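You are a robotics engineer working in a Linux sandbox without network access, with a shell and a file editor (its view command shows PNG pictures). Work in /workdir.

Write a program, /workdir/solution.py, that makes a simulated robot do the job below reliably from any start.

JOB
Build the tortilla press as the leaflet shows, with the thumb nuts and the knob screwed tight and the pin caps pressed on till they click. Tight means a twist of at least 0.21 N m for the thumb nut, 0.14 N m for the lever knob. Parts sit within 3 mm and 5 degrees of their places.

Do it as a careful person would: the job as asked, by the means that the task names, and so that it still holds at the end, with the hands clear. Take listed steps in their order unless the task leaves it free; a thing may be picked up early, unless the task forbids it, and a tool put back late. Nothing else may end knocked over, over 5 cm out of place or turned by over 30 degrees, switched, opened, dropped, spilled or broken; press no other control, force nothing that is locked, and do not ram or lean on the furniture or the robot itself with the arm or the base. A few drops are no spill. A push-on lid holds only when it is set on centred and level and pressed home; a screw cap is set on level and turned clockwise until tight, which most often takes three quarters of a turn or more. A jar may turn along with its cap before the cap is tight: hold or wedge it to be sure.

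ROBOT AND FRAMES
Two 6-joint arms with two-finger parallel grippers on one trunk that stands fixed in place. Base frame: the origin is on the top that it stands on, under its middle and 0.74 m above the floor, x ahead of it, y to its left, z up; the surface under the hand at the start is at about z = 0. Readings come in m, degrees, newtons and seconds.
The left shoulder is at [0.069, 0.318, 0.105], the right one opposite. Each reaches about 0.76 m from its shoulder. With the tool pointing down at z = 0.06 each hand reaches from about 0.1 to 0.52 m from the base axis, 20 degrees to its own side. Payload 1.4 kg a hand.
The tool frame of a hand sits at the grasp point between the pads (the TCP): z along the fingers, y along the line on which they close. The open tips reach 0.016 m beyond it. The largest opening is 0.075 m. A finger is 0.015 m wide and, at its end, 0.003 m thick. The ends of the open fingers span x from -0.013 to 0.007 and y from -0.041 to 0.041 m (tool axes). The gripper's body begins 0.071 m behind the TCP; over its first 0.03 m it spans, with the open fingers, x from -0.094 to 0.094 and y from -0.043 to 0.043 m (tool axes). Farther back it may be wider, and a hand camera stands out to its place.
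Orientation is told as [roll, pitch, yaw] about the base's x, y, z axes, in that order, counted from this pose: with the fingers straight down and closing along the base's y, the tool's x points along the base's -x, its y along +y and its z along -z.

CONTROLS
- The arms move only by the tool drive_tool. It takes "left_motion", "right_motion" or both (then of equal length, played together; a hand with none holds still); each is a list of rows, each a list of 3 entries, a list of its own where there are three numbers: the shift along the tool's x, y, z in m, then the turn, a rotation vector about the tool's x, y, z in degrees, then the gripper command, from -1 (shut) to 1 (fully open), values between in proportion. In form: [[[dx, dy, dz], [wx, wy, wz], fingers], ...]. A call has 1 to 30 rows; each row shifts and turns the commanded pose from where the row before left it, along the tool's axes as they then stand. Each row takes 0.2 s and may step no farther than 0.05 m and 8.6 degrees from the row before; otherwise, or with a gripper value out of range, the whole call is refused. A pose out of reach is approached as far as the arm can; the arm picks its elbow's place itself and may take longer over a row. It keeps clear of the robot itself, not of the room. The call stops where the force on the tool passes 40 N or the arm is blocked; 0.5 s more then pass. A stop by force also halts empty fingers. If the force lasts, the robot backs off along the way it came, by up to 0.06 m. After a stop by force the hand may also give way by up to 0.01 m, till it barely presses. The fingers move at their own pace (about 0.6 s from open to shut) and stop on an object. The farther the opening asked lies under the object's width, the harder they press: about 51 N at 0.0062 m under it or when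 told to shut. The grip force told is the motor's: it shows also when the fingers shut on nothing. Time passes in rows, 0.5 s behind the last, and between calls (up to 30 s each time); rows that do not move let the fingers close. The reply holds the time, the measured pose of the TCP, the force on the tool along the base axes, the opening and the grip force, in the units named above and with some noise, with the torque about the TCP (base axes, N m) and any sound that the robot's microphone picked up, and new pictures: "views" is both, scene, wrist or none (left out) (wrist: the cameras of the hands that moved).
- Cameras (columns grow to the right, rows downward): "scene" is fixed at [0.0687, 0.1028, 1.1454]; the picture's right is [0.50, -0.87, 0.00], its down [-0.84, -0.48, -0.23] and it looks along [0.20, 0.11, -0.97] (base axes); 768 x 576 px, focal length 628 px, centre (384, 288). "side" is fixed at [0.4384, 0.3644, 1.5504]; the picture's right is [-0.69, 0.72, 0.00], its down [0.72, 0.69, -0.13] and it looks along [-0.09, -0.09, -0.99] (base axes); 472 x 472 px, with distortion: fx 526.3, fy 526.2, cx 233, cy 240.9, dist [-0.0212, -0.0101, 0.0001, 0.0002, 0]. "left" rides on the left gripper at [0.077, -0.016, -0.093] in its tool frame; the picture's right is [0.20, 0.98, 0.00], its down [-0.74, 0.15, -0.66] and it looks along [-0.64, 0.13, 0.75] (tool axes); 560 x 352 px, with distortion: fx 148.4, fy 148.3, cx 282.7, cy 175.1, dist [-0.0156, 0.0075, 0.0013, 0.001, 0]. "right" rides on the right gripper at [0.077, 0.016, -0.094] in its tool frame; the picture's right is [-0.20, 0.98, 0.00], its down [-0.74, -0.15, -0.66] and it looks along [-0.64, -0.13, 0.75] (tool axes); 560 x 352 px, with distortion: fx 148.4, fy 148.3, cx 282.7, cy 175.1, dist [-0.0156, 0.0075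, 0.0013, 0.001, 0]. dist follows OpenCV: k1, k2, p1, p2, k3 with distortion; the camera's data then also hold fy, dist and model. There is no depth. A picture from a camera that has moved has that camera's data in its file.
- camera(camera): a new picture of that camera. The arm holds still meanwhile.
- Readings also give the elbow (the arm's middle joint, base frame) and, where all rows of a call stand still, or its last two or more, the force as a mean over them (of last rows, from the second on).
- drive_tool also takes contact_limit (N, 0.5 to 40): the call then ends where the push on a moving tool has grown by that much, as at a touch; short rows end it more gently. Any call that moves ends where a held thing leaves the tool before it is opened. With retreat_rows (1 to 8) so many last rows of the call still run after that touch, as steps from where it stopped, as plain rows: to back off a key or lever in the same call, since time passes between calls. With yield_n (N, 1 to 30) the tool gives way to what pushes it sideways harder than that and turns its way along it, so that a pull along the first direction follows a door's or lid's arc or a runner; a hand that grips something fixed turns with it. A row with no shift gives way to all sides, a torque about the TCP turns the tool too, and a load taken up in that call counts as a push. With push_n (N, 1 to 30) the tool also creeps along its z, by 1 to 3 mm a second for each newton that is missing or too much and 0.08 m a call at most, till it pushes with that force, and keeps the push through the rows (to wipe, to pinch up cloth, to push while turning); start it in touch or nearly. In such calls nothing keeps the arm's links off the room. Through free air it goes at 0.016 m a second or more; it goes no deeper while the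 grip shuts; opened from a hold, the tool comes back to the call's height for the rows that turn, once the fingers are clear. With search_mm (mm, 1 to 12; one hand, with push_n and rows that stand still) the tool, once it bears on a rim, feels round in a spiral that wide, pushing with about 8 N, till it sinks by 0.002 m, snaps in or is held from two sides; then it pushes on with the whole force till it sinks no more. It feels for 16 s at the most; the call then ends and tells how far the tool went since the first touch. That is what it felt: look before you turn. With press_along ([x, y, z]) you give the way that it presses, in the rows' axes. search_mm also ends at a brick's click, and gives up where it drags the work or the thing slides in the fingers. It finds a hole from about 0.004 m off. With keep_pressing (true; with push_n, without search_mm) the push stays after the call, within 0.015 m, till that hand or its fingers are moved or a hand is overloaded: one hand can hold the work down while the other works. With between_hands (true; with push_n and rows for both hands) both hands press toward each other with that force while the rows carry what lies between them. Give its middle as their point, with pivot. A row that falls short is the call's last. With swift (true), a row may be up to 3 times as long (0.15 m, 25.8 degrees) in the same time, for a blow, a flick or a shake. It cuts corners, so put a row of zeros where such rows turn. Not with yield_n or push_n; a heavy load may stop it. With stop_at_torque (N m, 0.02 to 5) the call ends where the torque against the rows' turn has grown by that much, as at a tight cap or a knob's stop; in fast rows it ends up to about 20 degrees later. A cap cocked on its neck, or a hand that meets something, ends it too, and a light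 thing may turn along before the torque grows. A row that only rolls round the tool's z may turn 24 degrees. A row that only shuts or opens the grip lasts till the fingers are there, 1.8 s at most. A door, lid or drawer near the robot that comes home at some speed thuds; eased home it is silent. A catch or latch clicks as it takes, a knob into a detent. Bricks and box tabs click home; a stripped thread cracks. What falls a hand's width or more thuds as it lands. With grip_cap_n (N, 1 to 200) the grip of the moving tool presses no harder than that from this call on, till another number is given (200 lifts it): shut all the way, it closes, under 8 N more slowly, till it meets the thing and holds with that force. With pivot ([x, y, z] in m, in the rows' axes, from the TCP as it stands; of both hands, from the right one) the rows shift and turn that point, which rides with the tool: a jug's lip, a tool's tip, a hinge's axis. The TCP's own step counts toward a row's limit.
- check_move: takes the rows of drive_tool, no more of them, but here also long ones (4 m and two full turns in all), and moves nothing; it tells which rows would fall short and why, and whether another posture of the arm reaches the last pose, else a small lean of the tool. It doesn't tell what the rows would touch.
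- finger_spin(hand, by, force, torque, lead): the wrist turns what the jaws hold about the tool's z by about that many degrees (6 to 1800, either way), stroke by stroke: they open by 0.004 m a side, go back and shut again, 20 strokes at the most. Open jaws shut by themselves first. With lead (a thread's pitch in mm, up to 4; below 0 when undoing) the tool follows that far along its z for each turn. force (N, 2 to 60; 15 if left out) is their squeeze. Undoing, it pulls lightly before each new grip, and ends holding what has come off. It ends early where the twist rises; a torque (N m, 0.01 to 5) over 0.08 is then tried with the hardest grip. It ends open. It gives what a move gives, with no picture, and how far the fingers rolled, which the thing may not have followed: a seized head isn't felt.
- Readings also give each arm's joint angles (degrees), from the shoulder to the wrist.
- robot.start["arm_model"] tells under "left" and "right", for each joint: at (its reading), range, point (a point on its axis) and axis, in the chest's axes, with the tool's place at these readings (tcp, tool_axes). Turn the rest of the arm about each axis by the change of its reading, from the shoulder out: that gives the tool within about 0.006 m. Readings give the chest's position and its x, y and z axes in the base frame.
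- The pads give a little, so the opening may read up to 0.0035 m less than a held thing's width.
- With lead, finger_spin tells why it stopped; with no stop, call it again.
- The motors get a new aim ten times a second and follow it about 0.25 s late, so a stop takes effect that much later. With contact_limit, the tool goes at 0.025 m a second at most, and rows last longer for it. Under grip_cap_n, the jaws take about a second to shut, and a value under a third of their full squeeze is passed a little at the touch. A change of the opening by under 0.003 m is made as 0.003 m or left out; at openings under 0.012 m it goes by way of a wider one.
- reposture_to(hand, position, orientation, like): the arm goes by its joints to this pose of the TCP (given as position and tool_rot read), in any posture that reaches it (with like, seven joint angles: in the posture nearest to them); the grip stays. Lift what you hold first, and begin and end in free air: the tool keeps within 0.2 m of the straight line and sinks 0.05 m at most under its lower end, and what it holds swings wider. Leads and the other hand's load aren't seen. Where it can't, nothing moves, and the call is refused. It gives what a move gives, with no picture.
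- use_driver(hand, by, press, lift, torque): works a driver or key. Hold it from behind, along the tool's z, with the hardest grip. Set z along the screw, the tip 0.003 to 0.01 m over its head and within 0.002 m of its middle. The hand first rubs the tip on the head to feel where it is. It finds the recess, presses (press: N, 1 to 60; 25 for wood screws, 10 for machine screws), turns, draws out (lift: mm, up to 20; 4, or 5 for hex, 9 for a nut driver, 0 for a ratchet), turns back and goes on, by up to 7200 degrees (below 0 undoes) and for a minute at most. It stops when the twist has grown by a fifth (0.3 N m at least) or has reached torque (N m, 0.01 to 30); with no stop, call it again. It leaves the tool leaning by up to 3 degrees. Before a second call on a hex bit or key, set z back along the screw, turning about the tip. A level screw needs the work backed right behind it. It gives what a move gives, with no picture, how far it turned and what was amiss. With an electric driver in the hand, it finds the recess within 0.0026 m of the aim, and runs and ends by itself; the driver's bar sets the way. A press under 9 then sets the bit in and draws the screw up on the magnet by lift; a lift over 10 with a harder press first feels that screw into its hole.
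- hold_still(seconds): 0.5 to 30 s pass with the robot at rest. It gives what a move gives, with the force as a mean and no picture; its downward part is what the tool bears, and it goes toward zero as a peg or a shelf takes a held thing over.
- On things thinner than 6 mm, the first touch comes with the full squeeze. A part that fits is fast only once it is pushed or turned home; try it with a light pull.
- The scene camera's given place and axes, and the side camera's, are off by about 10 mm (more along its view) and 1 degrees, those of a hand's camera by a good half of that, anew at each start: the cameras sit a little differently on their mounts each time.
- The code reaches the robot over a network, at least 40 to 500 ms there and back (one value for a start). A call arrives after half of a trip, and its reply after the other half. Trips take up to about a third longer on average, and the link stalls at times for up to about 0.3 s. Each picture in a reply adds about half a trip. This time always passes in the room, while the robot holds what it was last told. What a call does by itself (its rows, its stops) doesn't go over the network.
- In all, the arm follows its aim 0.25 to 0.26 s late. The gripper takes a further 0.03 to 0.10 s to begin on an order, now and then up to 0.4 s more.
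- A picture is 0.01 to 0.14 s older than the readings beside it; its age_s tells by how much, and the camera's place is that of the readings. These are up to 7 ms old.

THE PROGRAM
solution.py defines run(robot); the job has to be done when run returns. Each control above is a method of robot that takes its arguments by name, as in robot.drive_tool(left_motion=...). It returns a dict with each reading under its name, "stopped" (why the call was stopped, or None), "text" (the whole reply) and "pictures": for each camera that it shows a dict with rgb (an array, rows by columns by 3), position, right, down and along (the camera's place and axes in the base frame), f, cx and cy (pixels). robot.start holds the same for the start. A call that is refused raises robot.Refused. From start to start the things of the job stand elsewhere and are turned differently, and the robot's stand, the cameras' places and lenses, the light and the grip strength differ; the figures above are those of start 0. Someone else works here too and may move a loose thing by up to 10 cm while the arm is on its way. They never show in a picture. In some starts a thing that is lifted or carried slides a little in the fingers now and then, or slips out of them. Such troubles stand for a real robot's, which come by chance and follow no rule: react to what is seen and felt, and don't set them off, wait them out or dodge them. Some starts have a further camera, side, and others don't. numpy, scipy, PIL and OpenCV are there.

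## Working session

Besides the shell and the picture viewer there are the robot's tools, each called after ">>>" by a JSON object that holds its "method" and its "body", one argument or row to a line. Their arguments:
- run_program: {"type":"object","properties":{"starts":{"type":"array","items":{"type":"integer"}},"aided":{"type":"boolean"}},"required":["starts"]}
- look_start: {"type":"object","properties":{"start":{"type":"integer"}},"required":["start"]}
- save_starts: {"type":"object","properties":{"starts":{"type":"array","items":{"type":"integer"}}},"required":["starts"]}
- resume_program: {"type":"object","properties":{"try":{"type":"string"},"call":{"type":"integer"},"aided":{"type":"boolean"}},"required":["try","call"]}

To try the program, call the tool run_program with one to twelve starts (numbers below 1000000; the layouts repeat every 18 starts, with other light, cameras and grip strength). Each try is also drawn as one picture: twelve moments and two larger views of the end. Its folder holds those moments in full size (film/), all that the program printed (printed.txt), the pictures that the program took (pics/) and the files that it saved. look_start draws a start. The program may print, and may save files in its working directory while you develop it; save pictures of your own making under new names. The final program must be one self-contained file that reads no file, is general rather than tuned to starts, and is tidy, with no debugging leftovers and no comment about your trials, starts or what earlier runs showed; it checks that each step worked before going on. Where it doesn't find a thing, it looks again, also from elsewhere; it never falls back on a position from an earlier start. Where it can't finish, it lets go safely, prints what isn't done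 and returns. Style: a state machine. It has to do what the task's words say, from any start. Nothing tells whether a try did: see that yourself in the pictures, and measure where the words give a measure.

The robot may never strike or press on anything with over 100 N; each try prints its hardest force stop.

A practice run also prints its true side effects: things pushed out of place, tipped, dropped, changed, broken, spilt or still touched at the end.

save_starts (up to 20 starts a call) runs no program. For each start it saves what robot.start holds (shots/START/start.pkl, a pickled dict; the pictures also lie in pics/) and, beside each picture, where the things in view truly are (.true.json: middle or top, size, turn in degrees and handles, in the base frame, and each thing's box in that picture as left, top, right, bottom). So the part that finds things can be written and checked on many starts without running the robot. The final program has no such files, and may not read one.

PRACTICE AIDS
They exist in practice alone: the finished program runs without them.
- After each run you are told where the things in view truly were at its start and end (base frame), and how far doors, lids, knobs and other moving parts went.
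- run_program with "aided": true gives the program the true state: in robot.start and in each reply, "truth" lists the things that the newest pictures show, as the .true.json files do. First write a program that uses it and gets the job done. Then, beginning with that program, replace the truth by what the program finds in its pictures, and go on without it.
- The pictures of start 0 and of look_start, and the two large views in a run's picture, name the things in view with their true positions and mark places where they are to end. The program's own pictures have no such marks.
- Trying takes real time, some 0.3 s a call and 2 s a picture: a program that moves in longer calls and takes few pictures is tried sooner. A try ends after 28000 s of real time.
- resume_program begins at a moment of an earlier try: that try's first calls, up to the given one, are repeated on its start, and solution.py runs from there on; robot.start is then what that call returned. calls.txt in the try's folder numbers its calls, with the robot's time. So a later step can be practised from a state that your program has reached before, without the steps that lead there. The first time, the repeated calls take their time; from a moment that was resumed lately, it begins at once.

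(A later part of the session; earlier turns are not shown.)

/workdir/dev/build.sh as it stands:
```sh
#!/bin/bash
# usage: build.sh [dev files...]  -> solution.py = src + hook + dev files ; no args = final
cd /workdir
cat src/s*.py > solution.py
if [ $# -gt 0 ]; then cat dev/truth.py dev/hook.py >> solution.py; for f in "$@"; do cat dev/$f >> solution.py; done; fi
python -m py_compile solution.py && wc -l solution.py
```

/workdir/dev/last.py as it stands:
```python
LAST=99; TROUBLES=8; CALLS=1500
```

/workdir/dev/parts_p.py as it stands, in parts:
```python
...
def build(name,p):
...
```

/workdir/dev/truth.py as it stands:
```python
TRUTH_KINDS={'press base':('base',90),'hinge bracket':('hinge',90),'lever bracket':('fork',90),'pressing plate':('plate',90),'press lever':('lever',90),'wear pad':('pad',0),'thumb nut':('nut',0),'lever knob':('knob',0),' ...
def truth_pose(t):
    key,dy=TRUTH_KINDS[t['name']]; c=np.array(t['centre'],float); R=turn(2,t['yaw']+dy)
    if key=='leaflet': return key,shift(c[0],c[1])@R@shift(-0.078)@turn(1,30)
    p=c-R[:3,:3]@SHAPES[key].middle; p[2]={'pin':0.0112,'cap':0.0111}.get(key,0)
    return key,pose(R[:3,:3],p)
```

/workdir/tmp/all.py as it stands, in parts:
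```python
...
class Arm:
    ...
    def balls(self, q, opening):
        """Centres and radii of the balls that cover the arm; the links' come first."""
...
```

```bash
cd /workdir; cat src/s12*
```

```text
# ---------------------------------------------------------------------------------------------
# Fitting the parts to the press
# ---------------------------------------------------------------------------------------------

THREAD_RUN, THREAD_PITCH = 0.006, 0.001
SNAP_RUN, PIN_PLAY = 0.0036, 0.0026


def thread_of(kind):
    """How far over its seat a part comes to rest before it is screwed down."""
    return THREAD_RUN if kind in SCREWED else 0.0


def sits(thing, T, above=0.0):
    """Whether a part is believed to be at T, or up to that far before it."""
    how = HANDLING[thing.kind]
    keys = how.keys[:1] if thing.kind in SWIVELLING else how.keys
    misses = apply(inv(T) @ thing.pose, keys) - keys
    along = misses @ how.way
    return along.max() < above + 0.0035 and norm(misses - np.outer(along, how.way)).max() < 0.006


class Fitter(Hands):
    """fitted holds the parts on the press by their step's name, and done counts the finished steps."""

    def __init__(self, robot):
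        super().__init__(robot)
        self.base = next(thing for thing in self.missing if thing.kind == "base")
        self.fitted, self.done = {"base": self.base}, 0

    @property
    def step(self):
        return LEAFLET[min(self.done, len(LEAFLET) - 1)]

    @property
    def anchor(self):
        return self.fitted[self.step.anchor]

    @property
    def pin(self):
        """The pin that this step's cap goes on."""
        return self.fitted[self.step.name.replace("cap", "pin")] if self.step.kind == "cap" else None

    def loose(self, kind):
        return [thing for thing in self.things if thing.kind == kind and thing.parent is None]

    def forget(self, thing):
        """A part that has gone from the press has to be fitted anew; the plate and the lever cannot go."""
        if thing.kind in SWIVELLING and thing in self.fitted.values():
            return thing.hand_to(self.base)
        super().forget(thing)
        for number, step in enumerate(LEAFLET):
            if self.fitted.get(step.name) is thing:
                del self.fitted[step.name]
                self.done = min(self.done, number)
        if thing is self.base:
            raise Trouble("the base is not where it was")

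    def nudge(self, mm, *parts):
        """Allows that the base has been pushed, and those of parts that can swing swung, by about that much."""
        self.base.blur(self.base.looseness((mm, mm, 0.01), (0.01, 0.01, mm / 3)))
        for part in parts:
            if part.kind in SWIVELLING:
                pivot = part.pose @ shift(*HANDLING[part.kind].keys[0])
                part.blur(part.looseness((mm / 3, mm / 3, 0.01), (0.01, 0.01, 0.6 * mm), pivot))

    def seat_near(self, T):
        """Of the like seats of this step's part on its anchor, the one that is turned most as T."""
        seats = self.step.seat @ HANDLING[self.step.kind].seat_turns
        return min(seats, key=lambda seat: apart(self.anchor.pose @ seat, T)[1])

    def square_up(self, thing):
        """Of a thing's like turns, counts from the one that stands upright and faces like the base."""
        turns = HANDLING[thing.kind].turns
        poses = inv(self.base.pose) @ thing.pose @ turns
        thing.rebase(turns[(2 * poses[:, 2, 2] + poses[:, 0, 0]).argmax()])

    def insert(self, arm, anchor, seat, travel):
        """Moves the held part from that far off to its seat on anchor; tells which hands looked on."""
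        thing, how, other = arm.held, HANDLING[arm.held.kind], self.other(arm)
        run, guides, viewers = thread_of(thing.kind), [self.base], [arm]
        if thing.kind == "cap":
            run, guides, viewers = SNAP_RUN, [self.base, self.pin], [other, arm]
        hover, rest = raised(seat, travel, how.way), raised(seat, run, how.way)
        for attempt in range(3):
            if thing.kind in WATCHED or (attempt and thing.kind != "cap"):
                postures = self.line(arm, self.holding_at(arm, anchor.pose @ rest))
                if self.watch(other, thing, self.base, postures=postures):
                    viewers = [other, arm]
            self.nudge(1, anchor)
            self.align(arm, viewers, anchor, hover, *guides)
            short = self.work_in(arm, self.holding_at(arm, anchor.pose @ rest), -anchor.pose[:3, :3] @ how.way,
                                 travel - CLEARANCE - run)
            if short < 0.0035 and how.way is not Z:
                return viewers
            for viewer in viewers:
                self.look(viewer, thing, self.base)
            droop = 0.0035 * (thing.kind in SWIVELLING)
            if short < 0.0035 + droop and sits(thing, anchor.pose @ rest, droop):
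                return viewers
            self.slide(arm, self.holding_at(arm, anchor.pose @ hover), 0.005)
        raise Trouble(f"the {thing.kind} does not go into its place")

    def leave(self, arm, anchor):
        """Lets go of a part that is now on the press."""
        thing = arm.held
        self.let_go(arm, anchor if anchor.kind in SWIVELLING else self.base)
        self.square_up(thing)
        self.nudge(0.3)
        thing.blur(thing.looseness(0.7, 0.5))
        self.draw_off(arm, Z if HANDLING[thing.kind].way is Z else -arm.hand.pose[:3, 2])

    def take_again(self, thing, anchor, seat, travel):
        """Grips a part that is on the press and moves it to seat; tells which hands looked on."""
        _, arm, _, grip, way, *_ = self.plan_regrip(thing)
        self.park(self.other(arm))
        self.travel(arm, self.reach(arm, raised(thing.pose @ grip, HOVER, way)), HANDLING[thing.kind].width + WIDE)
        self.look(arm, thing, self.base)
        self.grasp(arm, thing, grip, way)
        viewers = self.insert(arm, anchor, seat, travel)
        self.leave(arm, anchor)
        return viewers

    def check_seat(self, viewers, height):
        """Looks whether this step's part sits that high over its seat; if so, believes its fit."""
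        thing, anchor = self.fitted[self.step.name], self.anchor
        for viewer in viewers:
            self.look(viewer, thing, thing.parent, self.base)
        place = anchor.pose @ raised(self.seat_near(thing.pose), height)
        if sits(thing, place):
            offset, information = untwist(inv(thing.pose) @ place), np.linalg.inv(spread(*PLAY[thing.kind]))
            self.belief.absorb(anchor, thing, Fit(offset, information, information @ offset, 1, 1))

    def thread_left(self, thing):
        return np.clip((inv(self.anchor.pose @ self.step.seat) @ thing.pose)[2, 3], 0, THREAD_RUN)

    def screw(self, thing, arm, axis, grip, sweep):
        """Screws a part down about axis, given on the anchor, till slow strokes cannot turn it.

        Where a slow stroke meets no stop, the fingers may have slipped: the next one asks a little less.
        """
        slowly, stuck, lead, torque = False, 0, np.zeros(6), TIGHT[thing.kind]
        for _ in range(int(3000 / sweep) + 12):
            T = raised(self.anchor.pose @ axis, self.thread_left(thing) - 0.5 * MM)
            self.settle(arm, T @ grip, 1.5 * MM, tries=2)
            resisted, turned = self.stroke(arm, thing, T, grip, sweep, torque if slowly else None)
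            if slowly and not resisted:
                torque = max(0.9 * torque, 0.8 * TIGHT[thing.kind])
            angle = (30 - heading(turned)) % 360 - 30
            thing.local = thing.local @ shift(z=-min(angle / 360 * THREAD_PITCH, self.thread_left(thing)))
            stuck = stuck + 1 if slowly and resisted and angle < 12 else 0
            if stuck >= (1 if self.thread_left(thing) < THREAD_PITCH else 3):
                return
            slowly, lead = resisted, self.swing_back(arm, thing, T, grip, angle, lead)
            if norm(turned[:2, 3]) > 0.0025:
                self.nudge(1.5, self.anchor)
                self.look(arm, thing, self.anchor, self.base)
        raise Trouble(f"the {thing.kind} does not get tight")

    def steady_pin(self, arm, T):
        """Has the other hand hold the pin's head against the bracket, clear of this hand at T."""
        holds, costs = self.rate_pairs(arm, T[None], self.pin)
        if not np.isfinite(costs).any():
            raise Trouble("the other hand cannot hold the pin")
        other, hold = self.other(arm), holds[costs.argmin()]
        if not np.isfinite(self.space(other, without=[self.pin]).rate(hold, -hold[:3, 2], HOVER)):
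            self.park(arm)
        self.take_hold(other, self.pin, inv(self.pin.pose) @ hold)
        way = -self.anchor.pose[:3, 1]
        self.wiggle_to(other, raised(other.hand.pose, 0.002, way), 3.5 * way)

    def press_cap(self, arm):
        """Presses the cap and its pin together, lets go of the pin and sets the cap against the bracket."""
        other, way = self.other(arm), self.anchor.pose[:3, 1]
        self.press_together({arm: way, other: -way})
        self.nudge(2)
        self.let_go(other)
        self.draw_off(other, -other.hand.pose[:3, 2])
        if self.snaps:
            self.wiggle_to(arm, raised(arm.hand.pose, PIN_PLAY, way), 2 * way)
            self.pin.local = self.pin.local @ shift(y=PIN_PLAY)


# ---------------------------------------------------------------------------------------------
# The job as a state machine: each state returns the next one
# ---------------------------------------------------------------------------------------------

ATTEMPTS_A_STEP = 20
STRAIGHT, STRAIGHT_ENOUGH = 0.0012, 0.0025


class Job(Fitter):
    def __init__(self, robot):
        super().__init__(robot)
        self.attempts, self.tight, self.move = 0, False, None

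    def run(self, state):
        while state:
            try:
                state = state()
            except (Trouble, np.linalg.LinAlgError) as trouble:
                print(f"{self.step.name}: {trouble}")
                for arm in self.arms:
                    arm.mishaps.append(arm.hand.pose)
                self.attempts += 1
                state = self.recover
            if self.attempts > ATTEMPTS_A_STEP:
                state = self.give_up()

    def survey(self):
        """Finds the parts and measures them from close by."""
        for arm in self.arms:
            self.wrist_picture(arm)
        self.tour(lambda: self.missing)
        for arm in self.arms:
            self.base.seen_close = False
            self.inspect(self.base, [arm])
        if self.base in self.missing:
            raise Trouble("the base is not to be found")
        for thing in sorted(self.things, key=lambda thing: -thing.centre[1]):
            if thing.kind != "leaflet" and thing.parent is None:
                self.inspect(thing, self.nearest_arms(thing))
        return self.next_step

    def next_step(self):
        """Picks the state that takes the present step further."""
        if self.done == len(LEAFLET):
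            return self.finish
        if self.base in self.missing:
            return self.survey
        thing = self.fitted.get(self.step.name)
        if thing is None:
            return self.review if self.step.kind == "pin" else self.choose
        if thing.kind == "cap":
            return self.review if self.snaps else self.press
        if self.tight:
            return self.review if thing.kind == "knob" else self.tick_off
        if not sits(thing, self.anchor.pose @ self.seat_near(thing.pose), thread_of(thing.kind)):
            return self.refit
        return self.tighten if thing.kind in SCREWED else self.tick_off

    def tick_off(self):
        print(f"{self.step.name}: done")
        self.done += 1
        self.attempts, self.snaps, self.tight = 0, 0, False
        for arm in self.arms:
            arm.mishaps.clear()
        return self.next_step

    def choose(self):
        """Looks for this step's part and plans its move."""
        kind = self.step.kind
        self.attempts += 1
        self.scan_with("scene")
        self.seek(kind, lambda: not self.loose(kind))
        for thing in self.loose(kind):
            self.inspect(thing, self.nearest_arms(thing))
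        if not self.loose(kind):
            self.attempts += 6
            raise Trouble(f"no {kind} is to be found")
        upright = [thing for thing in self.loose(kind) if thing.guise.upright]
        if upright:
            self.move = self.plan_move(upright, self.anchor.pose @ self.step.seat, self.pin)
        else:
            self.move = self.plan_righting(self.loose(kind)[0])
        return self.fetch

    def fetch(self):
        """Picks the part up, unless it or its neighbours turn out to lie elsewhere."""
        _, arm, thing, grip, way, *_ = self.move
        opening, expected, missing = HANDLING[thing.kind].width + WIDE, thing.pose, len(self.missing)
        self.park(self.other(arm))
        self.travel(arm, self.reach(arm, raised(thing.pose @ grip, HOVER, way)), opening)
        if not self.look(arm, thing, others=5) or thing.ends_unsure and self.attempts < 6:
            arm.mishaps.append(thing.pose @ grip)
            if thing in self.things:
                self.forget(thing)
        if len(self.missing) > missing:
            self.scan_with(arm)
            return self.choose
        distance, angle = apart(expected, thing.pose)
        room = self.space(arm, opening, [thing]).rate(thing.pose @ grip, way, HOVER)
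        if distance > 0.008 or angle > 6 or not np.isfinite(room):
            return self.choose
        upright = thing.guise.upright
        self.grasp(arm, thing, grip, way)
        self.draw_off(arm, way)
        self.look(arm, thing)
        if not upright:
            return self.put_away
        return self.set_down if self.move.is_relay else self.fit

    def put_away(self):
        """Finds a place on the table for the held part, unless its grip cannot set it upright."""
        move = self.plan_set_down(self.move.arm)
        self.move = move or self.move
        return self.set_down if move else self.hand_over

    def hand_over(self):
        """Has the other hand take the held part by a proper grip; if it cannot make it out, the part goes back."""
        giver, taker, thing = self.move.arm, self.other(self.move.arm), self.move.thing
        self.attempts += 1
        q, grip = self.plan_hand_over(giver)
        self.travel(giver, q)
        self.look(giver, thing)
        way = -(thing.pose @ grip)[:3, 2]
        self.travel(taker, self.reach(taker, raised(thing.pose @ grip, HOVER, way)), HANDLING[thing.kind].width + WIDE)
        if not self.look(taker, thing):
            if not self.move.is_relay:
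                raise Trouble(f"the {taker.name} hand does not see the {thing.kind}")
            self.park(taker)
            return self.set_down
        self.grasp(taker, thing, grip, way)
        giver.held, giver.joints.load, self.move = None, [], self.move._replace(arm=taker)
        self.let_go(giver)
        self.draw_off(giver, -giver.hand.pose[:3, 2])
        self.park(giver)
        self.look(taker, thing)
        return self.put_away

    def set_down(self):
        """Puts the held part on the table."""
        _, arm, thing, _, _, place, _ = self.move
        self.travel(arm, self.reach(arm, self.holding_at(arm, raised(place, 0.02))))
        self.look(arm, thing, others=4)
        self.settle(arm, self.holding_at(arm, raised(place, 0.012)), 2 * MM, tries=2)
        self.wiggle_to(arm, self.holding_at(arm, raised(place, -0.002)))
        if self.short_of(arm, self.holding_at(arm, place), -Z) > 0.005:
            raise Trouble(f"something is in the way under the {thing.kind}")
        self.let_go(arm)
        self.square_up(thing)
        stand = shift(*thing.pose[:2, 3]) @ turn(2, heading(thing.pose))
        thing.put(None, stand @ thing.guise.lying, spread(0.01, 0.01))
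        thing.blur(thing.looseness((3, 3, 0.15), (0.05, 0.05, 2)))
        thing.doubt_lie(thing.kind in self.upset)
        self.draw_off(arm, Z)
        self.look(arm, thing)
        return self.next_step

    def fit(self):
        """Brings the held part to its seat; a cap is pressed on at once."""
        _, arm, thing, _, _, place, _ = self.move
        how, anchor, seat = HANDLING[thing.kind], self.anchor, self.seat_near(place)
        if self.pin:
            self.steady_pin(arm, self.holding_at(arm, anchor.pose @ seat))
        self.travel(arm, self.reach(arm, self.holding_at(arm, anchor.pose @ raised(seat, how.travel, how.way))))
        viewers = self.insert(arm, anchor, seat, how.travel)
        self.fitted[self.step.name] = thing
        if self.pin:
            self.press_cap(arm)
        self.leave(arm, anchor)
        self.check_seat(viewers, thread_of(thing.kind))
        return self.next_step

    def refit(self):
        """Takes a part again that has not stayed in its place."""
        thing = self.fitted[self.step.name]
        self.attempts += 1
        viewers = self.take_again(thing, self.anchor, self.seat_near(thing.pose), HANDLING[thing.kind].travel)
        self.check_seat(viewers, thread_of(thing.kind))
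        return self.next_step

    def tighten(self):
        """Screws down a nut or the knob that stands on its thread."""
        thing, anchor = self.fitted[self.step.name], self.anchor
        _, arm, axis, grip, sweep = self.plan_strokes(thing, anchor.pose @ self.step.seat)
        start = raised(axis, self.thread_left(thing)) @ grip
        axis, first_grip = inv(anchor.pose) @ axis, inv(thing.pose) @ start
        self.park(self.other(arm))
        self.travel(arm, self.reach(arm, raised(start, 0.02)), HANDLING[thing.kind].width + WIDE)
        seen = self.look(arm, thing, anchor, self.base)
        self.close_in(arm, thing, first_grip, Z, 0.02)
        if not seen:
            self.squeeze(arm, thing)
        self.screw(thing, arm, axis, grip, sweep)
        self.tight = True
        self.let_go(arm)
        thing.blur(thing.looseness((0.3, 0.3, 3), 0.3))
        self.nudge(2, anchor)
        self.draw_off(arm, Z)
        self.check_seat([arm], 0)
        if not sits(thing, anchor.pose @ self.seat_near(thing.pose)):
            self.tight = False
            raise Trouble(f"the {thing.kind} has jammed over its seat")
        return self.next_step

    def press(self):
        """Takes a loose cap and its pin anew, with the stiffest holds, and presses them together."""
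        cap = self.fitted[self.step.name]
        arm = min(self.arms, key=lambda arm: arm.side * self.anchor.pose[1, 1])
        poses, costs = self.rate_holds(arm, cap)
        costs = costs + self.rate_pairs(arm, poses, self.pin)[1].min(0, initial=np.inf)
        if not np.isfinite(costs).any():
            raise Trouble("the hands cannot hold the cap and its pin")
        self.park(arm)
        self.steady_pin(arm, poses[costs.argmin()])
        self.take_hold(arm, cap, inv(cap.pose) @ poses[costs.argmin()])
        self.press_cap(arm)
        self.let_go(arm)
        self.draw_off(arm, -arm.hand.pose[:3, 2])
        if not self.snaps:
            raise Trouble("the cap does not click")
        return self.next_step

    def review(self):
        """Sets the plate or the lever right: its hole before the pin goes in, and its free end afterwards."""
        step = [step for step in LEAFLET[:self.done] if step.kind in SWIVELLING][-1]
        thing, (pivot, end), pinned = self.fitted[step.name], HANDLING[step.kind].keys, self.step.kind != "pin"
        self.nudge(2.5, thing)
        thing.blur(thing.looseness((0.01 if pinned else 2, 0.01, 0.01), 0.01))
        seen = False
        for arm in self.arms:
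            self.watch(arm, thing, self.base, key=int(pinned))
            seen |= self.look(arm, thing, self.base)
        if not seen:
            raise Trouble(f"the {thing.kind} is not to be seen")
        seat = inv(self.base.pose) @ thing.pose
        (along, _, _), (_, aside, _) = apply(inv(step.seat) @ seat, (pivot, end)) - (pivot, end)
        if abs(aside if pinned else along) < min(STRAIGHT * (1 + self.attempts / 8), STRAIGHT_ENOUGH):
            return self.tick_off if pinned else self.choose
        self.attempts += 2
        swing = shift(*pivot) @ turn(2, aside / (pivot - end)[0] / DEG) @ shift(*-pivot)
        self.take_again(thing, self.base, seat @ swing if pinned else step.seat, 0.002)
        return self.review

    def recover(self):
        """Frees both hands, putting down what they carry."""
        self.nudge(2)
        self.upset.add(self.step.kind)
        for arm in self.arms:
            if arm.opening == SHUT and arm.held in (None, *self.fitted.values()):
                self.let_go(arm, self.anchor if arm.held and arm.held.kind in ("pad", "knob") else self.base)
                self.draw_off(arm, -arm.hand.pose[:3, 2])
        for arm in self.arms + self.arms[:1]:
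            with suppress(Trouble):
                if not arm.held:
                    self.park(arm)
        for arm in self.arms:
            if arm.held:
                self.set_fingers(arm, SHUT)
                self.look(arm, arm.held)
                self.scan_with("scene")
                if self.space(arm).clearance(arm.q[None])[0] < 0:
                    self.draw_off(arm, Z)
                return self.put_away
        return self.next_step

    def finish(self):
        for arm in self.arms:
            self.park(arm)
        print("The tortilla press is built.")

    def give_up(self):
        """Puts down what the hands hold and draws them back."""
        for arm in self.arms:
            with suppress(Trouble):
                if arm.held not in (None, *self.fitted.values()):
                    self.move = self.plan_set_down(arm) or self.move
                    self.set_down()
            with suppress(Trouble):
                if arm.opening == SHUT:
                    self.let_go(arm)
                    self.draw_off(arm, Z)
                self.park(arm)
        print("Not done:", ", ".join(step.name for step in LEAFLET[self.done:]) or "drawing the hands back")


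def run(robot):
    job = Job(robot)
    job.run(job.survey)
```

```bash
cd /workdir
rm -rf tmp/src_056; cp -r src tmp/src_056; bash dev/build.sh last.py x16.py
```

```text
3250 solution.py
```

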